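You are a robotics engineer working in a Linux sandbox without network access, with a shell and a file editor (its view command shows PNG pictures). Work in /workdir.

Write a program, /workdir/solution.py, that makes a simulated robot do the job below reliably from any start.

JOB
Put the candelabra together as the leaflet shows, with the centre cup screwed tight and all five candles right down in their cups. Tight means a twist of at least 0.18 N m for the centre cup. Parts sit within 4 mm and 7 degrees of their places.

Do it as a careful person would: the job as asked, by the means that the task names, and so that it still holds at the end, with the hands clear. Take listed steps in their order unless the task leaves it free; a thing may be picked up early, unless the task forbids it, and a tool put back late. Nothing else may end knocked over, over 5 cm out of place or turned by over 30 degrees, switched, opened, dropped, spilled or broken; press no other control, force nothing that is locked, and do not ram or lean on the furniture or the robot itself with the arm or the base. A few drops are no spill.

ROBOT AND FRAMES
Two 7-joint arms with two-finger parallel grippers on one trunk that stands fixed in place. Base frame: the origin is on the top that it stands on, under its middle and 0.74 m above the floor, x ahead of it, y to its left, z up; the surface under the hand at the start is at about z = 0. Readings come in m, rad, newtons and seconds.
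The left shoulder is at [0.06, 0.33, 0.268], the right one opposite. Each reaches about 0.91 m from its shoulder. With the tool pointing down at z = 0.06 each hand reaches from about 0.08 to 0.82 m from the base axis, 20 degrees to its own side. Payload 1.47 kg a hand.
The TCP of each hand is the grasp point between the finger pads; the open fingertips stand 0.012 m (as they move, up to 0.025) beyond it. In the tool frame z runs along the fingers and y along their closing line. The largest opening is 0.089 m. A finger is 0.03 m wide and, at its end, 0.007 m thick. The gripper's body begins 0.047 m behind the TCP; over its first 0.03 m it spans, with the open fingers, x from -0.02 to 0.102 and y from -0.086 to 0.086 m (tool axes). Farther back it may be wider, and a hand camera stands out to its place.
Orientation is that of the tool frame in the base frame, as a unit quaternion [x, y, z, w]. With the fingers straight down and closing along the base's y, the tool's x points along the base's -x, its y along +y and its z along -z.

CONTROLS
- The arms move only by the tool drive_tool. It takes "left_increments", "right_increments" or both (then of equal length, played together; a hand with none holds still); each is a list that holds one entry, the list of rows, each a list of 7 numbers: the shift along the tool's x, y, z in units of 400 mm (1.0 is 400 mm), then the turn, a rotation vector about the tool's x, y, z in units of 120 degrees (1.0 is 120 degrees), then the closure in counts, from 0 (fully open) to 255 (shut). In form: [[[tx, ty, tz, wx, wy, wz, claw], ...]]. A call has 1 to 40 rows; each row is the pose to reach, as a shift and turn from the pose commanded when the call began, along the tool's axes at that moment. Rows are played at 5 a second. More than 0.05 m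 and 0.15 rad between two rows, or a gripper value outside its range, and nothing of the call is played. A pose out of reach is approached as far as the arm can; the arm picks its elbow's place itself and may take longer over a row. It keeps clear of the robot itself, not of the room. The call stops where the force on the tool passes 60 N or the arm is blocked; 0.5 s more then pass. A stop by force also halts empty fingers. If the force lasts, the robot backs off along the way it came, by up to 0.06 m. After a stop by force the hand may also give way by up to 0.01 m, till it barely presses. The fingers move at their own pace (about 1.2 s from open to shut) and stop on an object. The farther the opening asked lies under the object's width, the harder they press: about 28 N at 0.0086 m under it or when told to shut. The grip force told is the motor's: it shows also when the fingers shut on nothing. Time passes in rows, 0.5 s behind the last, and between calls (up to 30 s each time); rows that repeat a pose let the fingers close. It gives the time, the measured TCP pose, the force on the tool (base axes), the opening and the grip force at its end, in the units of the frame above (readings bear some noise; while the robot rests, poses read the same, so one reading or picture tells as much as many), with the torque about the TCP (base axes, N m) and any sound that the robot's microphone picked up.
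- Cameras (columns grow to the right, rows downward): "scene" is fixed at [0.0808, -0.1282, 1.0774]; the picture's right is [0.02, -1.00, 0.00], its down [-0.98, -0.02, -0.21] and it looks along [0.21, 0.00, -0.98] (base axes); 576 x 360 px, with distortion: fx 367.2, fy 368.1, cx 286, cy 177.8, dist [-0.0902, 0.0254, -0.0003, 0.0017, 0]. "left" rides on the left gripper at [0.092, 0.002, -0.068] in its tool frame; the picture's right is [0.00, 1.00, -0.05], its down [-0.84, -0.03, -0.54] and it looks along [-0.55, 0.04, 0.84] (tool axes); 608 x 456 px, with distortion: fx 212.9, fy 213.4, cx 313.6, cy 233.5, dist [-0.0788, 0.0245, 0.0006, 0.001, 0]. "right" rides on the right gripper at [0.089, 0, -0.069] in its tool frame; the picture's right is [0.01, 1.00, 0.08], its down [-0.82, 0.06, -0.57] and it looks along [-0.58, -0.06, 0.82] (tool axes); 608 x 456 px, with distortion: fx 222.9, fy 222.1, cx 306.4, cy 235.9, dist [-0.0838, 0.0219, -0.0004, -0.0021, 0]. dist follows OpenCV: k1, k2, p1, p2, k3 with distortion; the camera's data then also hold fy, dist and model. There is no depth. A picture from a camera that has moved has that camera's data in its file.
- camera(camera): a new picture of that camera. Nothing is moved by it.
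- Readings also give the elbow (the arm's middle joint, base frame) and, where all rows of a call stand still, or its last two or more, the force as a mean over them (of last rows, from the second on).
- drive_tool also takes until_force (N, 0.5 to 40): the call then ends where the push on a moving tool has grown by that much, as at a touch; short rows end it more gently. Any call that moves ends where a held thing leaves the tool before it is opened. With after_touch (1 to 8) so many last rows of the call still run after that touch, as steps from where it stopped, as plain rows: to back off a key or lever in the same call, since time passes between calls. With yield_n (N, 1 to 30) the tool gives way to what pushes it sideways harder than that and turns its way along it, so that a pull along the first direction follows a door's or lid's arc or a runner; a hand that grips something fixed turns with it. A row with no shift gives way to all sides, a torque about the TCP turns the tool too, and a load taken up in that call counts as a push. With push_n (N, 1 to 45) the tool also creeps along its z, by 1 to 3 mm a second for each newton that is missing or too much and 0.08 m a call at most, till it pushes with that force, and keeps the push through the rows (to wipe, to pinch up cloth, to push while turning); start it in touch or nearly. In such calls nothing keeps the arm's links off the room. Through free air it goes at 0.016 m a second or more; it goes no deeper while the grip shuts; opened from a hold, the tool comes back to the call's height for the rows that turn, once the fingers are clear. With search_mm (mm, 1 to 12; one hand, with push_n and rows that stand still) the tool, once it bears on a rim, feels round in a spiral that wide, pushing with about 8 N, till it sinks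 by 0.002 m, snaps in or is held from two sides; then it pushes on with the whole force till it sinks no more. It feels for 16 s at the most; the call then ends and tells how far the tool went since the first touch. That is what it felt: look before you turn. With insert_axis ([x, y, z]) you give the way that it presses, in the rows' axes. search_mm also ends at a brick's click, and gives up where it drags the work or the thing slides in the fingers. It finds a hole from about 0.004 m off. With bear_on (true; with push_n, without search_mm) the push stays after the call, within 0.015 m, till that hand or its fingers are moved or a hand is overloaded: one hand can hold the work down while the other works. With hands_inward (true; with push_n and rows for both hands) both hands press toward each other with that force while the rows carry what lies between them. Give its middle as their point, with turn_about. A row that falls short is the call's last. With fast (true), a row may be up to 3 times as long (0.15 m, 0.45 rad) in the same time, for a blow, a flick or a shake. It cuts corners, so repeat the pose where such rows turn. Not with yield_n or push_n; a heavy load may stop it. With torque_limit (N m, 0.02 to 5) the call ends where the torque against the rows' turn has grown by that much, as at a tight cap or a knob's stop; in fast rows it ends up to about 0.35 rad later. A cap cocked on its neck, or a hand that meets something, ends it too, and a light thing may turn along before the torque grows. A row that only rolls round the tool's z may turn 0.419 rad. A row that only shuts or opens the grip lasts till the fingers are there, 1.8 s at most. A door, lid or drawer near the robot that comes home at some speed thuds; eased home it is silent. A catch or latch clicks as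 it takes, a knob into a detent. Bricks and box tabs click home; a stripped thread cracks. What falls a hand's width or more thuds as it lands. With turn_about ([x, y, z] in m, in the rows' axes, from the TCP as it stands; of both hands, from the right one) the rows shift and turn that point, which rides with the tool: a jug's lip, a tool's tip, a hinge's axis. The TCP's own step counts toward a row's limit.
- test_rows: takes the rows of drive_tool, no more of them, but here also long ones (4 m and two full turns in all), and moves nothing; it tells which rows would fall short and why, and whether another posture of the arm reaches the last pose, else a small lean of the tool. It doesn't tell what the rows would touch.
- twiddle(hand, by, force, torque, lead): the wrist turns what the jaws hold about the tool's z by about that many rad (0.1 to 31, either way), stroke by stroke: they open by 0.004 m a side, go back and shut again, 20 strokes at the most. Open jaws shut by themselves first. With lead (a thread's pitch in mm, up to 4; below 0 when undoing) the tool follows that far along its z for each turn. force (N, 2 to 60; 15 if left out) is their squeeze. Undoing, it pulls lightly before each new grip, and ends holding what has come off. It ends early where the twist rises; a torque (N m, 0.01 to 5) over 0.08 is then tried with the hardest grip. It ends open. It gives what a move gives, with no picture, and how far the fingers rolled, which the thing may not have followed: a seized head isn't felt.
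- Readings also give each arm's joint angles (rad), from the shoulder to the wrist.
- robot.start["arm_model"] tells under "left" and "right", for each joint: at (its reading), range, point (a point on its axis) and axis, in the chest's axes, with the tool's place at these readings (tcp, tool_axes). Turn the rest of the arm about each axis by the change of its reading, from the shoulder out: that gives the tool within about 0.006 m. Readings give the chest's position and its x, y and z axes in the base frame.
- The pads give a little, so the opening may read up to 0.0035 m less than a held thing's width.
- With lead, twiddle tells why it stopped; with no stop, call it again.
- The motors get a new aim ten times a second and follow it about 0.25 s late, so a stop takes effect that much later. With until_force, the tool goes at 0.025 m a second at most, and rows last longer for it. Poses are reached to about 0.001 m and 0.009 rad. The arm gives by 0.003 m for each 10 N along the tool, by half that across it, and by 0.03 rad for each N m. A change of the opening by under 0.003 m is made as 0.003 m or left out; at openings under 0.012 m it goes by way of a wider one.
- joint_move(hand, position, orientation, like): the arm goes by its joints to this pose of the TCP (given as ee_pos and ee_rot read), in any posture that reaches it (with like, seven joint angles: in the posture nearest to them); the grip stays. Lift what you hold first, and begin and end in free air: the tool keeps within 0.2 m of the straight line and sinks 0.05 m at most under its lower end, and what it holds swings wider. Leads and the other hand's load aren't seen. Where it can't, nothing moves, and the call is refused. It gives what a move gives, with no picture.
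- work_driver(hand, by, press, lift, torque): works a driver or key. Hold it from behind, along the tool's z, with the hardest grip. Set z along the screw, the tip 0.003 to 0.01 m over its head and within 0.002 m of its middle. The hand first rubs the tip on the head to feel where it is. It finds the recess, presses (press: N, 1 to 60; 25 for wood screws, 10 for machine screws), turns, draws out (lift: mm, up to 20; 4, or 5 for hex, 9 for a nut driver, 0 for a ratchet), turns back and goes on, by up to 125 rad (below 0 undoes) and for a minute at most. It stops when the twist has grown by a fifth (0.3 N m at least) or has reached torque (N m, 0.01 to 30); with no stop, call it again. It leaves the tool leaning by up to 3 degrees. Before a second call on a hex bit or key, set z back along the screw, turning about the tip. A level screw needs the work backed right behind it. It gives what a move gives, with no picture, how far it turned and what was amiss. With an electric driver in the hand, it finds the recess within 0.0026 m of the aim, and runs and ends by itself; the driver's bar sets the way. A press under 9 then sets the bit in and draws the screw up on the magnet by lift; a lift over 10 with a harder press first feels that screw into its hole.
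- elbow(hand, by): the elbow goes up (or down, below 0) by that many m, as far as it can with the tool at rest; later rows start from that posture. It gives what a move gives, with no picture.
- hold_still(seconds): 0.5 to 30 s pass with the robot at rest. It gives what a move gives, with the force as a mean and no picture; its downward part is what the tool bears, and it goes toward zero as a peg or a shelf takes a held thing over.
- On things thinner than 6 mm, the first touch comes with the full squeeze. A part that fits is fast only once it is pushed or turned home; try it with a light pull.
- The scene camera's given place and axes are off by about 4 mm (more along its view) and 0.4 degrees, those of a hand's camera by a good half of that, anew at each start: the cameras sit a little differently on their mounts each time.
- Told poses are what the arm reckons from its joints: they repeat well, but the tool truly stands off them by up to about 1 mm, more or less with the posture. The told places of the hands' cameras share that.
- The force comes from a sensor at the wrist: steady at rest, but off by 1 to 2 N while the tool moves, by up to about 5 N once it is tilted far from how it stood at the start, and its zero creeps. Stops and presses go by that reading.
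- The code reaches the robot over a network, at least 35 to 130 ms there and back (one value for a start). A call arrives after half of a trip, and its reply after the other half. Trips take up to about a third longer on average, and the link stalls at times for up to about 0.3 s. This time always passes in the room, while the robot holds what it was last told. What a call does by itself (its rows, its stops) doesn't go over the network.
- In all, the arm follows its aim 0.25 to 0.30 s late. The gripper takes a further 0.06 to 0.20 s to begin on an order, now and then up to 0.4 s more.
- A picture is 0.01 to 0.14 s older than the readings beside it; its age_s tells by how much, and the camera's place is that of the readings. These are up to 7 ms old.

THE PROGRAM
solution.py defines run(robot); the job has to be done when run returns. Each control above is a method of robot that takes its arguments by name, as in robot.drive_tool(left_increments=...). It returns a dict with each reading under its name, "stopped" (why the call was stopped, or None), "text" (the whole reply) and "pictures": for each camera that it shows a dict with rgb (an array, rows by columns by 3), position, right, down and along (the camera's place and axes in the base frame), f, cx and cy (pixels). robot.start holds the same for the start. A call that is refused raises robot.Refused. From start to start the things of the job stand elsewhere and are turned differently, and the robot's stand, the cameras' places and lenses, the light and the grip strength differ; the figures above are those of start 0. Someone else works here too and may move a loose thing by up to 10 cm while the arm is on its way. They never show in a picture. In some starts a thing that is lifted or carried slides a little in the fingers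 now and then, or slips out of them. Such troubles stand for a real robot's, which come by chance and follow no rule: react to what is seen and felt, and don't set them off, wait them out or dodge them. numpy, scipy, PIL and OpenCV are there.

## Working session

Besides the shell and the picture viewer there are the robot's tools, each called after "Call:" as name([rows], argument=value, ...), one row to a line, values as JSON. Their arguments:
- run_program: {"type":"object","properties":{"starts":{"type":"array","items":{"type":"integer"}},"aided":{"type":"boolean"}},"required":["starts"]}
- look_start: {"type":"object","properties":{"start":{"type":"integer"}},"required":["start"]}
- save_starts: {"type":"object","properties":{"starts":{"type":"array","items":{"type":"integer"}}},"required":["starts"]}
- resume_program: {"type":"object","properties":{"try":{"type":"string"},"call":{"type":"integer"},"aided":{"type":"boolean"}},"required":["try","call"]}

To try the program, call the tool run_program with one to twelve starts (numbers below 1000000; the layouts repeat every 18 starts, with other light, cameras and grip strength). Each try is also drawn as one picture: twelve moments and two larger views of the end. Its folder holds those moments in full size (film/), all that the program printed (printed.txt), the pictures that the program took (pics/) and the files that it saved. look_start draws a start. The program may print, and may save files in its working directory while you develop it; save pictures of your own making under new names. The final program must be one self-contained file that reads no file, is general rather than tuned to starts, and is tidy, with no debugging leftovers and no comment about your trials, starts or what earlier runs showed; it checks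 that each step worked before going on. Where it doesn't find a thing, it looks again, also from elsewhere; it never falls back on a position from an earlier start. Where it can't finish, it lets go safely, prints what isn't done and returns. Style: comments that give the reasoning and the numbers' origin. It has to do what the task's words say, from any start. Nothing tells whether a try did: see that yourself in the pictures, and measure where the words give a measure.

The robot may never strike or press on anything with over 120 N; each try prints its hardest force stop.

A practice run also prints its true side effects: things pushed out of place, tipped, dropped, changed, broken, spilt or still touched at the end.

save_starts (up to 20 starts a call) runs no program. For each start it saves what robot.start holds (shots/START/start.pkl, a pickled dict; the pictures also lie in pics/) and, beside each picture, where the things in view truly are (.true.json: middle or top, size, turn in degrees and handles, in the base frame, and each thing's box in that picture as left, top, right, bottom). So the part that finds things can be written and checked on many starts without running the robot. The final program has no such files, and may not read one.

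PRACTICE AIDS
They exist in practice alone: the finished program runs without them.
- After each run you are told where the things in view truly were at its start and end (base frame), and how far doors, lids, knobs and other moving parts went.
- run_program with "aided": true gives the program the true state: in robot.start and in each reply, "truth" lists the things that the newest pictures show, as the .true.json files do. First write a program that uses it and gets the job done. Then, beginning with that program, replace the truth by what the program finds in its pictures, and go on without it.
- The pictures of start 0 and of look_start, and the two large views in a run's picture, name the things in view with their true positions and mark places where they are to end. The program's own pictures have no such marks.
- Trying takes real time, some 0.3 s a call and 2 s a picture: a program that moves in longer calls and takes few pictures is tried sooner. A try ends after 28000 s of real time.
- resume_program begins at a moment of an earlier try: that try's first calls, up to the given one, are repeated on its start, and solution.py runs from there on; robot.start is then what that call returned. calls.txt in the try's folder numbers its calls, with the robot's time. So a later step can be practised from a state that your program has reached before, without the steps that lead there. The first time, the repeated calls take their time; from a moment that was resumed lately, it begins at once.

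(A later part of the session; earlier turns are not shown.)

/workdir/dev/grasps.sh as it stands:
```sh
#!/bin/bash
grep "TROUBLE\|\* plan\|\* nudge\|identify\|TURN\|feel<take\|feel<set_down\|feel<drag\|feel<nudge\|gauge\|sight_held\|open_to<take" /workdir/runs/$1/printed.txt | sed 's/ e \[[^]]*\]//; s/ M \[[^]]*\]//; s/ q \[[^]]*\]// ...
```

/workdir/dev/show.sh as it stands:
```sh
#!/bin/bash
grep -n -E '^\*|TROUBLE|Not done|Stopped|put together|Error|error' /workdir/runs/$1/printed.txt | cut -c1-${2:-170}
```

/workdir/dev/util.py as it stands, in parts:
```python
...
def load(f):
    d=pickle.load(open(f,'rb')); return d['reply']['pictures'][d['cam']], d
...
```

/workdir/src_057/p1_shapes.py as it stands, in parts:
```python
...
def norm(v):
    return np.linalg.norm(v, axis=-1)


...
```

```bash
cd /workdir && dev/show.sh 058_start1044 | cut -c1-200 | grep -v "track foot\|sight_held\|lower" | head -60; echo; dev/grasps.sh 057_start1045 60 | cut -c1-200
```

```text
1:* ==== recover drip pan after call 349 [snap 0]
23:* candidates drip pan [0.66, 0.5, 0.44] (0.4s)
30:* identify drip pan 0.94 err [0.1 0.4 0.5] tilt 0.0/0 (3.8s)
31:* find drip pan err [0.1 0.4 0.5] tilt 0.0/0 (4.6s)
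32:* ==== advance long branch after call 375 [snap 1]
33:* ==== advance bead after call 375 [snap 2]
34:* ==== advance short branch after call 375 [snap 3]
35:* ==== advance centre cup after call 375 [snap 4]
36:* ==== advance drip pan after call 375 [snap 5]
37:* plan #4 drip pan left slant 62 cost 1.97 from [ 0.25 -0.17  0.  ]/0 to [0.42 0.04 0.  ]/0 carry (9.7s)
42:  TROUBLE no free way for the left hand [snap 6]
43:* ==== recover drip pan after call 379 [snap 7]
61:* candidates drip pan [0.77, 0.63] (0.4s)
73:* identify drip pan 0.94 err [0.1 0.5 0.5] tilt 0.0/0 (4.1s)
74:* find drip pan err [0.1 0.5 0.5] tilt 0.0/0 (4.9s)
75:* ==== advance drip pan after call 406 [snap 8]
76:* plan #4 drip pan right slant 62 cost 1.99 from [ 0.25 -0.17  0.  ]/0 to [0.42 0.04 0.  ]/0 carry (9.6s)
80:* track drip pan 0.90 err [-0.1  0.8  0.5] tilt 0.0/0 (0.1s)
95:* ==== advance drip pan after call 422 [snap 9]
96:* plan #4 drip pan right slant -0 cost 0.09 from [0.42 0.04 0.  ]/0 to [ 0.49 -0.18  0.11]/0 fit (2.9s)
101:* track drip pan 0.86 err [1.1 0.8 0.5] tilt 0.0/0 (0.1s)
105:  TROUBLE the drip pan slipped out of the right hand [snap 10]
106:* ==== recover drip pan after call 431 [snap 11]
124:* candidates drip pan [0.82, 0.64] (0.4s)
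134:* identify drip pan 0.93 err [0.6 0.5 0.5] tilt 0.0/0 (3.4s)
135:* find drip pan err [0.6 0.5 0.5] tilt 0.0/0 (4.2s)
136:* ==== advance drip pan after call 456 [snap 12]
137:* plan #4 drip pan right slant -0 cost 0.12 from [ 0.46 -0.04  0.  ]/0 to [ 0.49 -0.18  0.11]/0 fit (3.2s)
141:* track drip pan 0.85 err [0.6 1.  0.5] tilt 0.0/0 (0.1s)
159:* gauge drip pan rise 0.8 agree 0.94 err [0.9 0.3 0.3] tilt 0.0/0 (0.5s)
160:* ==== advance drip pan after call 473 [snap 13]
161:* plan #5 drip pan left slant -0 cost 0.20 from [ 0.28 -0.04  0.  ]/0 to [ 0.26 -0.18  0.11]/0 fit (3.0s)
168:* track drip pan 0.92 err [ 1.4 -0.5  0.5] tilt 0.0/0 (0.1s)
187:* gauge drip pan rise 0.9 agree 0.82 err [0.3 0.  0.3] tilt 0.0/0 (0.5s)
188:* ==== advance drip pan after call 494 [snap 14]
189:* plan #6 drip pan right slant -0 cost 0.54 from [0.22 0.01 0.  ]/0 to [ 0.37 -0.1   0.15]/0 fit (3.2s)
197:* track drip pan 0.86 err [-0.  -0.3  0.5] tilt 0.0/0 (0.1s)
215:* gauge drip pan rise 0.4 agree 0.83 err [0.  0.1 0.3] tilt 0.0/0 (0.5s)
216:* ==== advance drip pan after call 515 [snap 15]
217:* plan #7 drip pan right slant -12 cost 0.74 from [0.24 0.1  0.  ]/0 to [ 0.37 -0.27  0.15]/0 fit (2.5s)
221:* track drip pan 0.86 err [-0.2  1.   0.5] tilt 0.0/0 (0.1s)
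239:* gauge drip pan rise 0.5 agree 0.82 err [ 0.2 -0.5  0.3] tilt 0.0/0 (0.5s)
240:* ==== advance candle after call 532 [snap 16]
241:* plan #8 candle right slant -62 cost 1.27 from [ 0.33 -0.4   0.  ]/0 to [0.26 0.04 0.  ]/0 carry (8.0s)
246:* track candle 0.82 err [-1.9 -0.5  0.5] tilt 0.0/0 (0.1s)
260:* ==== advance candle after call 549 [snap 17]
261:* plan #8 candle right slant -0 cost 0.08 from [0.26 0.04 0.  ]/0 to [ 0.49 -0.18  0.12]/0 fit (2.4s)
268:* track candle 0.91 err [0.1 0.4 0.5] tilt 0.0/0 (0.1s)
291:* gauge candle rise -0.7 agree 0.67 err [ 0.6 -0.4  0.5] tilt 1.3/2 (0.6s)
292:* ==== advance candle after call 574 [snap 18]
293:* plan #9 candle left slant 12 cost 0.76 from [ 0.27 -0.38  0.  ]/0 to [ 0.26 -0.18  0.12]/0 fit (2.1s)
301:* track candle 0.65 err [0.6 0.4 0.5] tilt 0.0/0 (0.1s)
323:* gauge candle rise -2.5 agree 0.53 err [0.9 0.7 0.5] tilt 1.4/2 (0.6s)
324:* ==== advance candle after call 599 [snap 19]
325:* plan #10 candle left slant 32 cost 1.40 from [ 0.28 -0.44  0.  ]/0 to [ 0.18 -0.08  0.  ]/0 carry (7.9s)
330:* track candle 0.92 err [0.7 0.8 0.5] tilt 0.0/0 (0.1s)
346:* ==== advance candle after call 617 [snap 20]
347:* plan #10 candle left slant -0 cost 0.08 from [ 0.18 -0.08  0.  ]/0 to [ 0.37 -0.1   0.16]/0 fit (2.4s)
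354:* track candle 0.89 err [ 1.6 -0.8  0.5] tilt 0.0/0 (0.1s)
376:* gauge candle rise -2.3 agree 0.70 err [0.3 0.4 0.5] tilt 1.0/3 (0.5s)

* identify centre cup 0.39 err [ 1.5 -1.7 1.6] tilt 90.0/90 (7.2s)
* plan #3 centre cup right slant -118 cost 2.52 from [0.23 0. 0.01]/90 to [ 0.42 -0.06 0.01]/90 carry (20.3s)
 [95] open_to<take<pick r [ 276.1 -408.4 340.4] yaw 160.1 lean 0.1 F [ 0.3 -0.1 0.2] op 54.0 
 [102] feel<take<pick r [232.7 0.9 22.6] yaw -88.2 lean 27.9 F [0.3 0. 0. ] op 54.0 
 [103] open_to<take<pick r [232.2 0.6 22.7] yaw -87.8 lean 27.9 F [ 0.8 -0.1 -0.1] op 34.0 
* sight_held centre cup agree 0.44 moved [ 1.3 0. -0.7] [ 1.2 -1.1 0. ] err [ 0.9 -0.6 1.7] tilt 88.9/91 (0.1s)
 [111] feel<set_down<relocate r [420. -60.9 23.2] yaw -89.7 lean 26.8 F [ 0.4 -0.1 0.1] op 34.0 STOP
* identify centre cup 0.42 err [ 1.5 -0.7 0.6] tilt 90.0/90 (9.0s)
* plan #3 centre cup left slant 62 cost 1.39 from [ 0.41 -0.06 0.01]/90 to [ 0.42 -0.12 -0.01]/0 carry (3.8s)
 [131] open_to<take<pick l [360.7 439.4 339.8] yaw 108.2 lean 0.2 F [ 0.1 0.4 -0.2] op 48.8 
 [138] feel<take<pick l [ 413.2 -110.4 22.9] yaw 91.8 lean 28.2 F [ 0.4 0.2 -0.2] op 48.8 
 [139] open_to<take<pick l [ 413.2 -110.8 23.3] yaw 91.8 lean 28.1 F [ 0.2 0.2 -0.1] op 28.9 
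* sight_held centre cup agree 0.57 moved [-0.2 0.4 0.8] [0.5 2.5 0. ] err [ 0.1 -0.8 2.6] tilt 2.5/3 (0.1s)
 [148] feel<set_down<relocate l [ 426.3 -108.2 46.9] yaw 67.2 lean 59.8 F [-0.3 0.5 0.3] op 28.9 STOP
* plan #5 drip pan right slant -22 cost 1.35 from [ 0.14 0.13 -0.01]/0 to [ 0.46 -0.04 -0.01]/0 carry (9.1s)
 [151] open_to<take<pick r [ 276.3 -408.4 619.5] yaw 159.8 lean 0.2 F [ 0.2 -0.1 0.3] op 74.7 
 [158] feel<take<pick r [142.4 133. 21. ] yaw 135.0 lean 22.0 F [ 0.3 -0.3 0.5] op 74.7 
 [159] open_to<take<pick r [142.4 132.9 21.1] yaw 135.0 lean 22.0 F [ 0.2 -0.5 0.6] op 55.9 
* sight_held drip pan agree 0.88 moved [-1.2 -0.4 -0.3] [-0.3 0.4 0. ] err [-0.5 -0.6 2. ] tilt 0.2/0 (0.1s)
 [167] feel<set_down<relocate r [461.5 -40.6 21.3] yaw -179.9 lean 22.1 F [ 0.4 -0.3 0.7] op 55.9 STOP
* plan #6 drip pan right slant -12 cost 1.45 from [ 0.14 0.05 -0.01]/0 to [ 0.14 0.04 -0.01]/0 carry (9.8s)
 [170] open_to<take<pick r [488.3 -40.8 86. ] yaw -179.9 lean 22.1 F [ 0.4 -0.4 0.4] op 75.9 
 [175] feel<take<pick r [145.8 54.6 18.7] yaw -135.0 lean 11.9 F [ 0.5 -0.2 0.4] op 75.9 
 [176] open_to<take<pick r [145.7 54.7 18.8] yaw -135.0 lean 11.9 F [0.6 0. 0.5] op 54.8 
* sight_held drip pan agree 0.87 moved [-0.2 -0. -0.2] [-0.1 0.4 -0. ] err [ 0.3 -0.3 1.6] tilt 0.5/0 (0.1s)
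 [182] feel<set_down<relocate r [142.9 42.9 18.9] yaw -134.9 lean 12.5 F [ 0.4 -0.2 0.8] op 54.8 STOP
* plan #0 long branch left slant -12 cost 1.69 from [ 0.41 0.36 -0.01]/0 to [0.32 0.11 0.09]/0 fit (1.5s)
 [185] open_to<take<pick l [275.9 408.7 340.1] yaw -159.9 lean 0.2 F [-0.1 0.1 -0.1] op 52.5 
 [189] feel<take<pick l [407.3 365.4 21.8] yaw -90.4 lean 12.0 F [-0.2 0.1 0.1] op 52.5 
 [190] open_to<take<pick l [407.7 365.6 22. ] yaw -90.4 lean 12.0 F [0.1 0.2 0.1] op 31.8 
 TROUBLE the long branch slipped out of the left hand [snap 5]
* identify long branch 0.47 err [ 3. -0.7 1.7] yaw -0.3 tilt 77.5/79 (8.0s)
 TROUBLE neither hand gets at the long branch [snap 8]
* identify long branch 0.46 err [ 3.1 -0.4 1.7] yaw -0.3 tilt 77.5/79 (8.0s)
 [249] feel<nudge<relocate r [444.7 199.1 23.3] yaw -0.1 lean 20.3 F [0.6 0.2 0.6] op 0.0 
 [250] feel<nudge<relocate r [444.9 250.4 23.1] yaw 0.0 lean 20.1 F [0.6 0.3 0.4] op 0.0 
 [252] feel<nudge<relocate r [423.8 247.6 79.5] yaw -0.0 lean 20.1 F [0.6 0.2 0.3] op 0.0 
* nudge long branch from [0.45 0.36 0.01] to [0.45 0.4 0.01] (3.3s)
* identify long branch 0.44 err [ 2. -1.1 1.7] yaw -0.2 tilt 77.5/79 (7.4s)
 [286] feel<nudge<relocate r [444.4 234.9 23.6] yaw 0.2 lean 19.8 F [0. 0.4 0.7] op 0.0 
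 [287] feel<nudge<relocate r [443.2 287. 23.3] yaw 0.2 lean 19.8 F [0.1 0. 0.8] op 0.0 
 [289] feel<nudge<relocate r [422.6 283. 79.5] yaw 0.2 lean 19.8 F [0.1 0.3 0.6] op 0.0 
* nudge long branch from [0.44 0.4 0.01] to [0.44 0.44 0.01] (3.1s)
* identify long branch 0.46 err [ 2.6 -0.5 1.7] yaw 0.2 tilt 77.5/79 (8.3s)
 [316] feel<nudge<relocate r [443.3 268.4 24.2] yaw 0.1 lean 30.3 F [0.2 0.4 0.6] op 0.0 
 [317] feel<nudge<relocate r [443. 320.5 24.1] yaw 0.1 lean 30.1 F [-0.1 -0.2 0.9] op 0.0 
 [319] feel<nudge<relocate r [413. 316.5 76.4] yaw 0.2 lean 30.1 F [0.2 0.2 0.1] op 0.0 
* nudge long branch from [0.45 0.43 0.01] to [0.45 0.47 0.01] (2.6s)
* identify long branch 0.45 err [ 2.9 -1.6 1.7] yaw -0.5 tilt 77.5/79 (7.6s)
 [343] feel<nudge<relocate l [445.7 300. 24. ] yaw -89.9 lean 19.9 F [0.2 0. 0.1] op 0.0 
 [344] feel<nudge<relocate l [446.3 352.4 23.2] yaw -89.9 lean 19.9 F [ 0.4 -0.3 0. ] op 0.0 
 [346] feel<nudge<relocate l [446.3 327.3 79.7] yaw -89.9 lean 19.9 F [ 0.4 0. -0.1] op 0.0 
* nudge long branch from [0.45 0.46 0.01] to [0.45 0.5 0.01] (2.6s)
* identify long branch 0.45 err [ 2.4 -0.9 1.7] yaw 0.0 tilt 77.5/79 (7.5s)
 [368] feel<nudge<relocate l [441.2 663.5 23.6] yaw -0.0 lean 20.2 F [ 0.1 0. -0.2] op 0.0 
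 [369] feel<nudge<relocate l [440.6 610.8 23.7] yaw 0.1 lean 20.1 F [0.1 1.3 0.2] op 0.0 
 [371] feel<nudge<relocate l [420. 614.6 79.6] yaw -0.0 lean 20.0 F [-0.1 0.1 -0.2] op 0.0 
* nudge long branch from [0.44 0.51 0.01] to [0.44 0.47 0.01] (2.6s)
* identify long branch 0.47 err [ 1.9 -0.7 1.7] yaw -0.0 tilt 77.5/79 (8.1s)
 [400] feel<nudge<relocate l [442.2 302.3 19.8] yaw 90.2 lean 0.1 F [-0.2 0.1 -0.4] op 0.0 
```

View /workdir/runs/057_start1045/film.png

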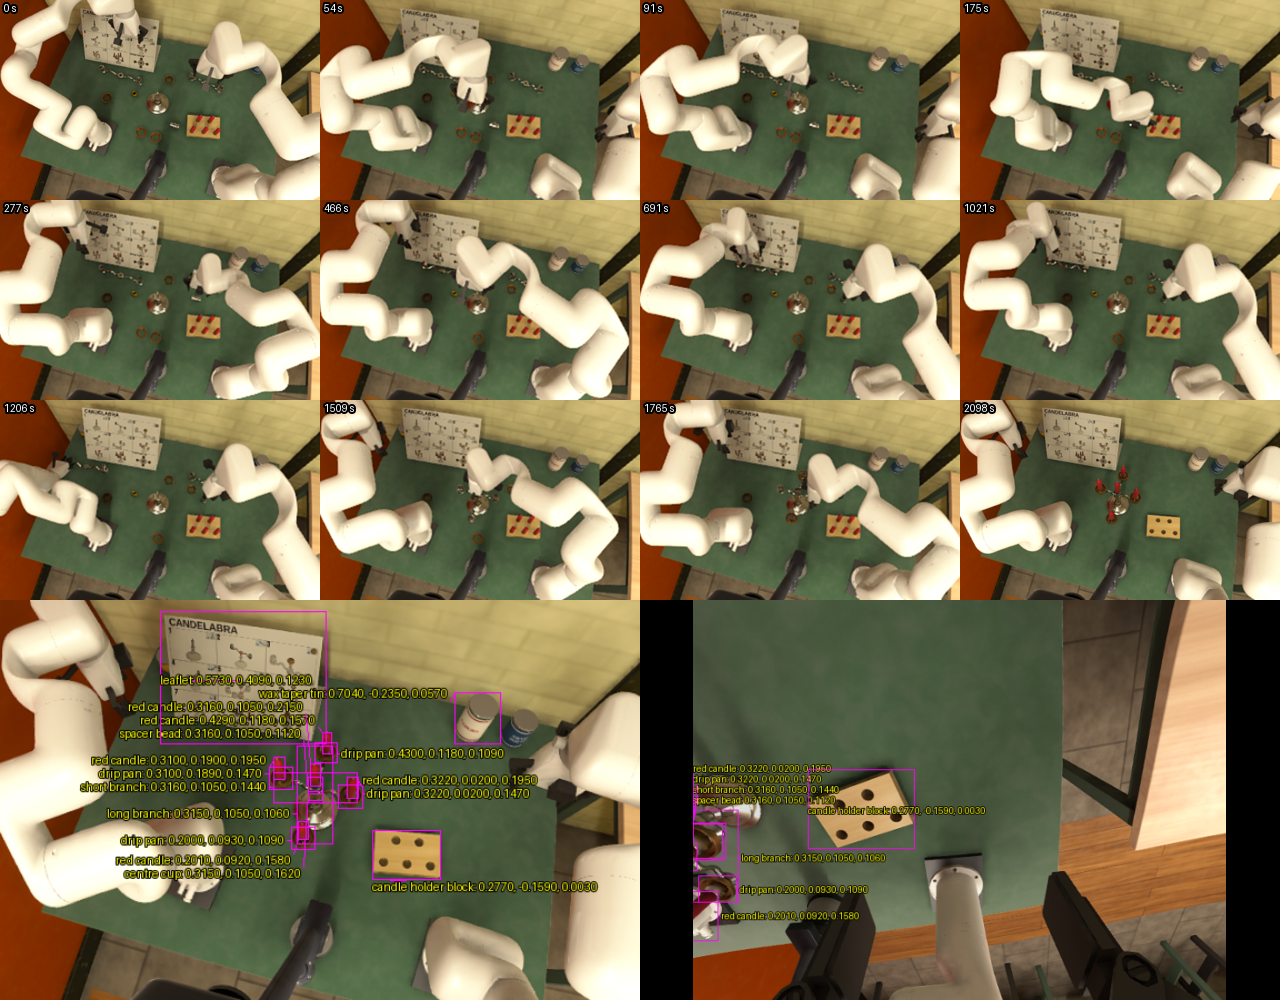

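```bash
cd /workdir && cp -r src src_058 && cat > /tmp/a.py <<'E'
import pickle,sys,numpy as np
for d in sys.argv[1:]:
    L=pickle.load(open(d+'/log.pkl','rb')); last={}
    for k,e in enumerate(L['views']):
        for t in e['truth'] or []:
            if t['name'] in('leaflet',):
                c=np.array(t['centre'])
                if t['name'] not in last or np.linalg.norm(c-last[t['name']][1])>0.0012: print(d[-9:],k,t['name'],c,t['yaw'],'prev view',last.get(t['name'],[None])[0])
                last[t['name']]=(k,c)
E
python3 /tmp/a.py runs/057_start1045 runs/053_start1027; dev/grasps.sh 057_start1045 100 | cut -c1-200 | sed -n 60,100p
```

```text
start1045 0 leaflet [0.561 0.416 0.123] -83.0 prev view None
start1045 78 leaflet [0.563 0.417 0.123] -83.0 prev view 77
start1045 85 leaflet [0.567 0.42  0.123] -83.0 prev view 81
start1045 92 leaflet [0.569 0.421 0.123] -83.0 prev view 88
start1045 99 leaflet [0.572 0.408 0.123] -82.0 prev view 95
start1045 115 leaflet [0.573 0.409 0.123] -82.0 prev view 109
start1027 0 leaflet [0.561 0.416 0.123] -83.0 prev view None
start1027 57 leaflet [0.564 0.417 0.123] -82.0 prev view 56
 [400] feel<nudge<relocate l [442.2 302.3 19.8] yaw 90.2 lean 0.1 F [-0.2 0.1 -0.4] op 0.0 
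 [401] feel<nudge<relocate l [441.5 354.2 19.9] yaw 90.2 lean 0.1 F [-0.2 -0.5 -0.4] op 0.0 
 [403] feel<nudge<relocate l [442.1 350.8 79.8] yaw 90.1 lean 0.3 F [-0.1 0. -0.6] op 0.0 
* nudge long branch from [0.44 0.47 0.01] to [0.44 0.51 0.01] (5.3s)
* identify long branch 0.46 err [ 2.2 -0.5 1.7] yaw 0.1 tilt 77.5/79 (8.0s)
 [425] feel<nudge<relocate l [441.6 331.8 23.4] yaw -90.2 lean 40.1 F [ 0.1 -0.3 -0.4] op 0.0 
 [426] feel<nudge<relocate l [441.2 383.8 23.3] yaw -90.2 lean 40.2 F [ 0.5 -0.9 -0.2] op 0.0 
 [428] feel<nudge<relocate l [441.6 340.7 69.7] yaw -90.2 lean 40.1 F [ 0.2 0. -0.5] op 0.0 
* nudge long branch from [0.44 0.5 0.01] to [0.44 0.54 0.01] (2.4s)
* identify long branch 0.45 err [ 2.7 -0.8 1.7] yaw -0.2 tilt 77.5/79 (7.7s)
* plan #0 long branch left slant 90 cost 2.78 from [0.42 0.54 0.01]/78 to [ 0.38 0.57 -0. ]/25 drag (2.5s)
 [449] open_to<take<drag l [415.2 543.6 190.1] yaw 0.2 lean 0.2 F [-0.1 -0.1 -0.7] op 48.5 
 [454] feel<take<drag l [440.3 656.5 24.9] yaw -173.4 lean 12.3 F [-0.2 -0.1 -0.8] op 48.5 
 [455] open_to<take<drag l [440.1 656. 25. ] yaw -173.4 lean 12.3 F [-0.6 -1.1 0.2] op 28.9 
 [457] feel<drag<relocate l [373.8 685.6 48.8] yaw -173.1 lean 64.9 F [ 0.1 0.3 -2.7] op 28.9 
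 [458] feel<drag<relocate l [373.9 684.9 37. ] yaw -173.1 lean 65.0 F [-0.1 0. -1.4] op 28.9 STOP
* identify long branch 0.56 err [ 1.2 -0.3 1.1] yaw 0.3 tilt 0.0/0 (4.5s)
* plan #0 long branch left slant 12 cost 0.68 from [ 0.38 0.57 -0.01]/0 to [0.32 0.11 0.09]/0 fit (1.2s)
 [481] open_to<take<pick l [360.7 548.6 191. ] yaw 60.1 lean 0.0 F [ 0.1 -0.3 -0.6] op 52.2 
 [484] feel<take<pick l [377. 572. 22.2] yaw 96.4 lean 12.2 F [-0.3 -0.1 -0.8] op 52.2 
 [485] open_to<take<pick l [377. 572.2 22.4] yaw 96.3 lean 12.2 F [-0.7 -0.1 -0.5] op 31.8 
* sight_held long branch agree 0.62 moved [-1.2 0.3 2.3] [ 0.4 0.2 -0.1] err [ 0.8 -0.7 1.9] yaw 0.3 tilt 0.6/0 (0.6s)
* gauge long branch rise 0.2 agree 0.46 err [ 1.1 -1.8 1.1] yaw -0.4 tilt 0.0/0 (0.4s)
* plan #1 bead right slant -0 cost 0.22 from [ 0.33 0.24 -0.01]/0 to [0.32 0.1 0.1 ]/0 fit (2.8s)
 [505] open_to<take<pick r [ 380. -329.7 340.2] yaw -180.0 lean 0.2 F [-0.3 0.2 0.7] op 57.0 
 [512] feel<take<pick r [328. 244.2 18.8] yaw -112.7 lean 0.2 F [-0.5 -0.2 0.9] op 57.0 
 [513] open_to<take<pick r [328.1 244.5 19.3] yaw -112.7 lean 0.2 F [-0.4 0.4 0.8] op 36.3 
* sight_held bead agree 0.83 moved [ 0.5 0.1 -0.2] [ 0. -0.1 0. ] err [-0.3 -0.1 1.8] tilt 0.2/0 (0.2s)
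* gauge bead rise -0.9 agree 0.81 err [-0.1 -0.5 1.1] tilt 0.0/0 (0.3s)
* plan #2 short branch right slant -0 cost 0.11 from [ 0.52 -0.11 -0.01]/0 to [0.32 0.11 0.12]/0 fit (1.2s)
 [525] open_to<take<pick r [316. 105.3 200.5] yaw 161.4 lean 0.1 F [-0.3 0.1 0.6] op 52.5 
 [528] feel<take<pick r [ 522.9 -104.9 19.8] yaw 82.8 lean 0.0 F [-0.4 0.1 0.6] op 52.5 
 [529] open_to<take<pick r [ 522.8 -104.9 19.8] yaw 82.8 lean 0.1 F [-0.7 0.4 0.7] op 31.8 
* sight_held short branch agree 0.56 moved [ 0.1 0.1 -0.1] [-0. 0.4 -0.3] err [1.3 0.5 2.2] yaw 0.1 tilt 0.7/0 (0.7s)
* gauge short branch rise -0.3 agree 0.59 err [1.3 0.3 1.1] yaw 0.2 tilt 0.0/0 (0.5s)
* plan #3 centre cup right slant -0 cost 0.13 from [ 0.42 -0.12 -0.01]/0 to [0.32 0.11 0.14]/0 fit (2.2s)
 [543] open_to<take<pick r [317.4 103.9 222.8] yaw 94.0 lean 0.5 F [-0.3 0.2 0.6] op 49.2 
 [548] feel<take<pick r [ 420.5 -120.6 44.3] yaw -22.3 lean 0.2 F [-0.7 0.3 0.7] op 49.2 
 [549] open_to<take<pick r [ 420.6 -120.5 44.3] yaw -22.3 lean 0.2 F [-0.6 0.2 1.1] op 28.9 
* sight_held centre cup agree 0.65 moved [ 1.1 -0.1 0.4] [0.6 1.9 0. ] err [ 1.1 -0.1 2. ] tilt 1.9/0 (0.2s)
* gauge centre cup rise 0.7 agree 0.57 err [ 1.4 -1.1 2.1] tilt 0.0/0 (0.5s)
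```

```bash
cd /workdir && cat src/p[1-7]*.py > solution.py && cp solution.py dev/final_059.py && wc -l solution.py && awk 'length>120' solution.py | wc -l && python3 -m pyflakes solution.py 2>&1 | head; python3 -c "import solution" && cat src/p1_shapes.py; grep -n -i "print(\|open(\|truth\|pickle\|start [0-9]\|trial" solution.py
```

```text
2007 solution.py
0
python3.13: No module named pyflakes
"""Assemble the candelabra with two arms and their hand cameras."""
import collections
import contextlib
import copy
import itertools
from functools import cache, cached_property

import cv2
import numpy as np
from scipy import ndimage
from scipy.spatial import ConvexHull, cKDTree
from scipy.spatial.transform import Rotation

MM = 0.001
DEG = np.pi / 180
X, Y, Z = np.eye(3)
inv = np.linalg.inv


# ---------------------------------------------------------------------------
# Poses: 4 x 4 matrices, or stacks of them
# ---------------------------------------------------------------------------

def norm(v):
    return np.linalg.norm(v, axis=-1)


def unit(v):
    return v / (norm(v)[..., None] + 1e-12)


def wrap(angle, period=2 * np.pi):
    return (angle + period / 2) % period - period / 2


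def heading(v):
    return np.arctan2(v[..., 1], v[..., 0])


def shift(v):
    v = np.asarray(v, float)
    pose = np.tile(np.eye(4), v.shape[:-1] + (1, 1))
    pose[..., :3, 3] = v
    return pose


def turn(axis, angle=1.0):
    vector = np.asarray(angle, float)[..., None] * axis
    pose = shift(0 * vector)
    pose[..., :3, :3] = Rotation.from_rotvec(vector.reshape(-1, 3)).as_matrix().reshape(vector.shape + (3,))
    return pose


def place(pose):
    return pose[..., :3, 3]


def rotvec(pose):
    return Rotation.from_matrix(pose[..., :3, :3]).as_rotvec()


def carry(pose, points):
    """Points given in the frame of a pose, seen from outside."""
    return points @ np.swapaxes(pose[..., :3, :3], -1, -2) + (place(pose)[:, None] if pose.ndim == 3 else place(pose))


def about(point, motion):
    """The motion with its turn made about this point."""
    return shift(point) @ motion @ shift(-point)


def apart(a, b):
    """How far two poses differ; a turn counts as at 0.1 m from their origin."""
    error = inv(a) @ b
    return np.maximum(norm(place(error)), 0.1 * norm(rotvec(error)))


def lattice(*axes):
    return np.stack(np.meshgrid(*axes, indexing="ij"), -1).reshape(-1, len(axes))


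def span(reach, step):
    """Steps to both sides of zero."""
    count = round(reach / step)
    return np.arange(-count, count + 1) * step


# ---------------------------------------------------------------------------
# Shapes of the parts, in mm. A body is a pair: its edge elements (point,
# tangent, the normals of the two faces that meet there) and a test for inside.
# ---------------------------------------------------------------------------

PITCH = 1.5  # mm between edge elements, some 3 px at working distance
FACETS = 48  # such a polygon lies within 0.2 % of its circle


def stations(a, b):
    count = max(1, round(norm(b - a) / PITCH))
    return a + (b - a) * (np.arange(count)[:, None] + 0.5) / count


def elements(*columns):
    return np.stack(np.broadcast_arrays(*columns), -2).reshape(-1, 4, 3)


def spun(vectors, axis, count, phase=0.0):
    """Copies of the vectors, evenly spread round the axis."""
    return carry(turn(axis, (np.arange(count) + phase) * 2 * np.pi / count), np.atleast_2d(vectors))


def sleeve(points, tangent, normal, axis):
    """Lengthwise elements of a round face; the two that the view grazes form its outline."""
    return elements(spun(points, axis, FACETS), spun(tangent, axis, FACETS),
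                    spun(normal, axis, FACETS, -0.5), spun(normal, axis, FACETS, 0.5))


def turned(profile, x=0.0):
    """A body of revolution about the upright through x. Its (radius, height) corners run up the outside."""
    corners = np.array([(r, 0, z) for r, z in profile], float)
    following = np.roll(corners, -1, 0)
    normals = np.cross(Y, unit(following - corners))
    edges = []
    for a, b, before, after in zip(corners, following, np.roll(normals, 1, 0), normals):
        if a[0] > 0:
            edges.append(elements(*(spun(v, Z, round(2 * np.pi * a[0] / PITCH)) for v in (a, Y, before, after))))
        if a[0] + b[0] > 0 and abs(b[2] - a[2]) > PITCH:
            edges.append(sleeve(stations(a, b), unit(b - a), after, Z))
    edges = np.concatenate(edges)
    edges[:, 0, 0] += x
    section = np.zeros((2000, 3000), np.uint8)  # at 0.1 mm
    cv2.fillPoly(section, [np.round(np.array(profile) * 10).astype(np.int32)], 1)
    return edges, lambda px, py, pz: section[(pz * 10).astype(int), (np.hypot(px - x, py) * 10).astype(int)] > 0


def tube(path, radius):
    """A round rod along (x, z) corners."""
    corners = np.array([(x, 0, z) for x, z in path], float)
    edges, core = [], []
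    for a, b in zip(corners, corners[1:]):
        core.append(stations(a, b))
        edges.append(sleeve(core[-1] - a + radius * Y, unit(b - a), Y, unit(b - a)))
        edges[-1][:, 0] += a
    core = cKDTree(np.concatenate(core)[:, ::2])
    return np.concatenate(edges), lambda px, py, pz: (
        np.hypot(core.query(np.stack(np.broadcast_arrays(px, pz), -1))[0], py) < radius)


def square(side, bottom, top, hole=False):
    """A square post, or a square hole, round the z axis."""
    edges, sign = [], -1 if hole else 1
    for out, along in ((X, Y), (Y, -X), (-X, -Y), (-Y, X)):
        a, b = (out - along) * side / 2, (out + along) * side / 2
        edges += [elements(stations(a + top * Z, b + top * Z), along, Z, sign * out),
                  elements(stations(a + bottom * Z, b + bottom * Z), along, sign * Z, sign * out),
                  elements(stations(b + bottom * Z, b + top * Z), Z, sign * out, sign * along)]
    return np.concatenate(edges), lambda px, py, pz: (
        (np.maximum(abs(px), abs(py)) < side / 2) & (pz > bottom) & (pz < top))


class Shape:
    """A part's form in metres, with its origin in the middle of its underside and z up."""

    def __init__(self, name, colour, bodies, hole=None):
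        self.name, self.colour = name, colour
        edges = np.concatenate([body[0] for body in bodies + [hole] if body])
        low, high = np.floor(edges[:, 0].min(0)), np.ceil(edges[:, 0].max(0))
        cells = np.ix_(*(np.arange(a, b) + 0.5 for a, b in zip(low, high)))
        solid = np.any([inside(*cells) for _, inside in bodies], axis=0)
        self.solid = np.pad(solid & ~hole[1](*cells) if hole else solid, 1)
        self.low, self.high = low * MM, high * MM
        self.middle, self.radius = (self.low + self.high) / 2, norm(self.high - self.low) / 2
        self.points, self.tangents, self.normals = edges[:, 0] * MM, edges[:, 1], edges[:, 2:]
        self.crease = (edges[:, 2] * edges[:, 3]).sum(1) < np.cos(35 * DEG)
        skin = np.argwhere(self.solid & ~ndimage.binary_erosion(self.solid))
        self.cloud = (skin[np.unique(skin // 5, axis=0, return_index=True)[1]] - 0.5) * MM + self.low

    def contains(self, points):
        cells = ((points - self.low) / MM + 1).astype(int).clip(0, np.array(self.solid.shape) - 1)
        return self.solid[cells[..., 0], cells[..., 1], cells[..., 2]]

    def blocks(self, points, eye):
        """Which sight lines from the points to the eye pass through the part (all in its own frame)."""
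        enter, leave = cross_box(points, eye, self.low, self.high)
        hit = enter < leave
        steps = enter[hit, None] + (leave - enter)[hit, None] * np.linspace(0, 1, round(self.high[2] / (1.5 * MM)) + 20)
        hit[hit] = self.contains(points[hit, None] + steps[..., None] * (eye - points[hit])[:, None]).any(1)
        return hit


def cross_box(points, eye, low, high):
    """Shares of the way from each point to the eye at which it enters and leaves a box."""
    a, b = (low - points) / (eye - points + 1e-12), (high - points) / (eye - points + 1e-12)
    return np.minimum(a, b).max(-1).clip(0, None), np.maximum(a, b).min(-1).clip(None, 1)


# The profiles were traced from close side views of the parts, rectified to scale.
SOCKET = [(0, 0), (14, 0), (16, 2.4), (9, 7), (9, 11), (19, 15.8), (19, 17.8), (14.1, 17.8), (14.1, 42), (12.1, 42),
          (10.8, 40.4), (10.8, 22), (0, 22)]


def branch(name, arm):
    """A hub with a square hole and a candle socket on each side, arm mm from its middle."""
    bend = [(15, 8), (0.28 * arm, 8), (0.43 * arm, 23), (0.51 * arm, 25), (0.59 * arm, 23), (0.74 * arm, 8),
            (arm - 9, 8)]
    bodies = [turned([(0, 0), (15, 0), (16, 1), (16, 15), (15, 16), (0, 16)])]
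    for side in (-1, 1):
        bodies += [turned(SOCKET, side * arm), tube([(side * x, z) for x, z in bend], 4.5)]
    return Shape(name, "silver", bodies, square(12.6, 0, 16, hole=True))


LONG, SHORT = branch("long branch", 115), branch("short branch", 85)
FOOT = Shape("foot", "silver", [
    turned([(0, 0), (60, 0), (60, 5), (47, 14), (19, 27), (11, 40), (16, 46), (10, 56), (12, 72), (9, 86), (16, 90),
            (16, 95), (0, 95)]),
    square(11.3, 95, 148.5), turned([(0, 148), (3.8, 148), (3.8, 161), (0, 161)])])
BEAD = Shape("bead", "gold", [turned([
    (9.6, 0), (13, 0), (16.3, 3), (17.9, 7), (18.5, 11), (17.9, 15), (16.3, 19), (13, 22), (9.6, 22), (8.7, 21),
    (8.7, 1)])])
CUP = Shape("centre cup", "silver", [turned([
    (4, 0), (12, 0), (12, 14), (17, 18), (17, 23), (14, 26), (14, 46), (12, 46), (10.8, 44.4), (10.8, 26), (0, 26),
    (0, 16), (4, 16)])])
PAN = Shape("drip pan", "gold", [turned([
    (14.8, 0), (23, 0), (28, 4.5), (28, 10.7), (24.8, 10.7), (22, 3.7), (14.8, 3.7)])])
CANDLE = Shape("candle", "red", [turned([(0, 0), (10.5, 0), (10.5, 88), (3, 100), (0, 100)])])
1025:    """Fit a thing that may lean on another, by ever smaller random trials. Tells how well it agrees then."""
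1029:        trials = reach * chance.normal(size=(1500, 6)) * np.linspace(0, 1, 1500)[:, None] ** 0.2
1030:        poses = shift(trials[:, :3] * (0.5, 0.5, 1)) @ thing.pose @ about(shape.middle, turn(trials[:, 3:] / levers))
1820:            trials = lattice(np.arange(-3 * MM, seat.depth + 4 * MM, MM), sway, sway, play)
1821:            motions = about(place(mouth), turn(trials[:, 1:])) @ shift(trials[:, :1] * guess.pose[:3, 2])
2005:        print("Stopped:", trouble)
2007:    print("Not done: " + "; ".join(job.undone()) if job.undone() else "The candelabra is put together.")
```

```bash
cd /workdir && sed -i 's/by ever smaller random trials/by ever smaller random steps/; s/\btrials\b/steps/g' src/p4_find.py && sed -i 's/\btrials\b/offsets/g' src/p7_job.py && cat src/p[1-7]*.py > solution.py && cp solution.py dev/final_059.py && awk 'length>120' solution.py | wc -l && diff -r src src_058; python3 -c "import solution"
```

```text
0
diff -r src/p4_find.py src_058/p4_find.py
130c130
<     """Fit a thing that may lean on another, by ever smaller random steps. Tells how well it agrees then."""
---
>     """Fit a thing that may lean on another, by ever smaller random trials. Tells how well it agrees then."""
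134,135c134,135
<         steps = reach * chance.normal(size=(1500, 6)) * np.linspace(0, 1, 1500)[:, None] ** 0.2
<         poses = shift(steps[:, :3] * (0.5, 0.5, 1)) @ thing.pose @ about(shape.middle, turn(steps[:, 3:] / levers))
---
>         trials = reach * chance.normal(size=(1500, 6)) * np.linspace(0, 1, 1500)[:, None] ** 0.2
>         poses = shift(trials[:, :3] * (0.5, 0.5, 1)) @ thing.pose @ about(shape.middle, turn(trials[:, 3:] / levers))
diff -r src/p7_job.py src_058/p7_job.py
142,143c142,143
<             offsets = lattice(np.arange(-3 * MM, seat.depth + 4 * MM, MM), sway, sway, play)
<             motions = about(place(mouth), turn(offsets[:, 1:])) @ shift(offsets[:, :1] * guess.pose[:3, 2])
---
>             trials = lattice(np.arange(-3 * MM, seat.depth + 4 * MM, MM), sway, sway, play)
>             motions = about(place(mouth), turn(trials[:, 1:])) @ shift(trials[:, :1] * guess.pose[:3, 2])
```

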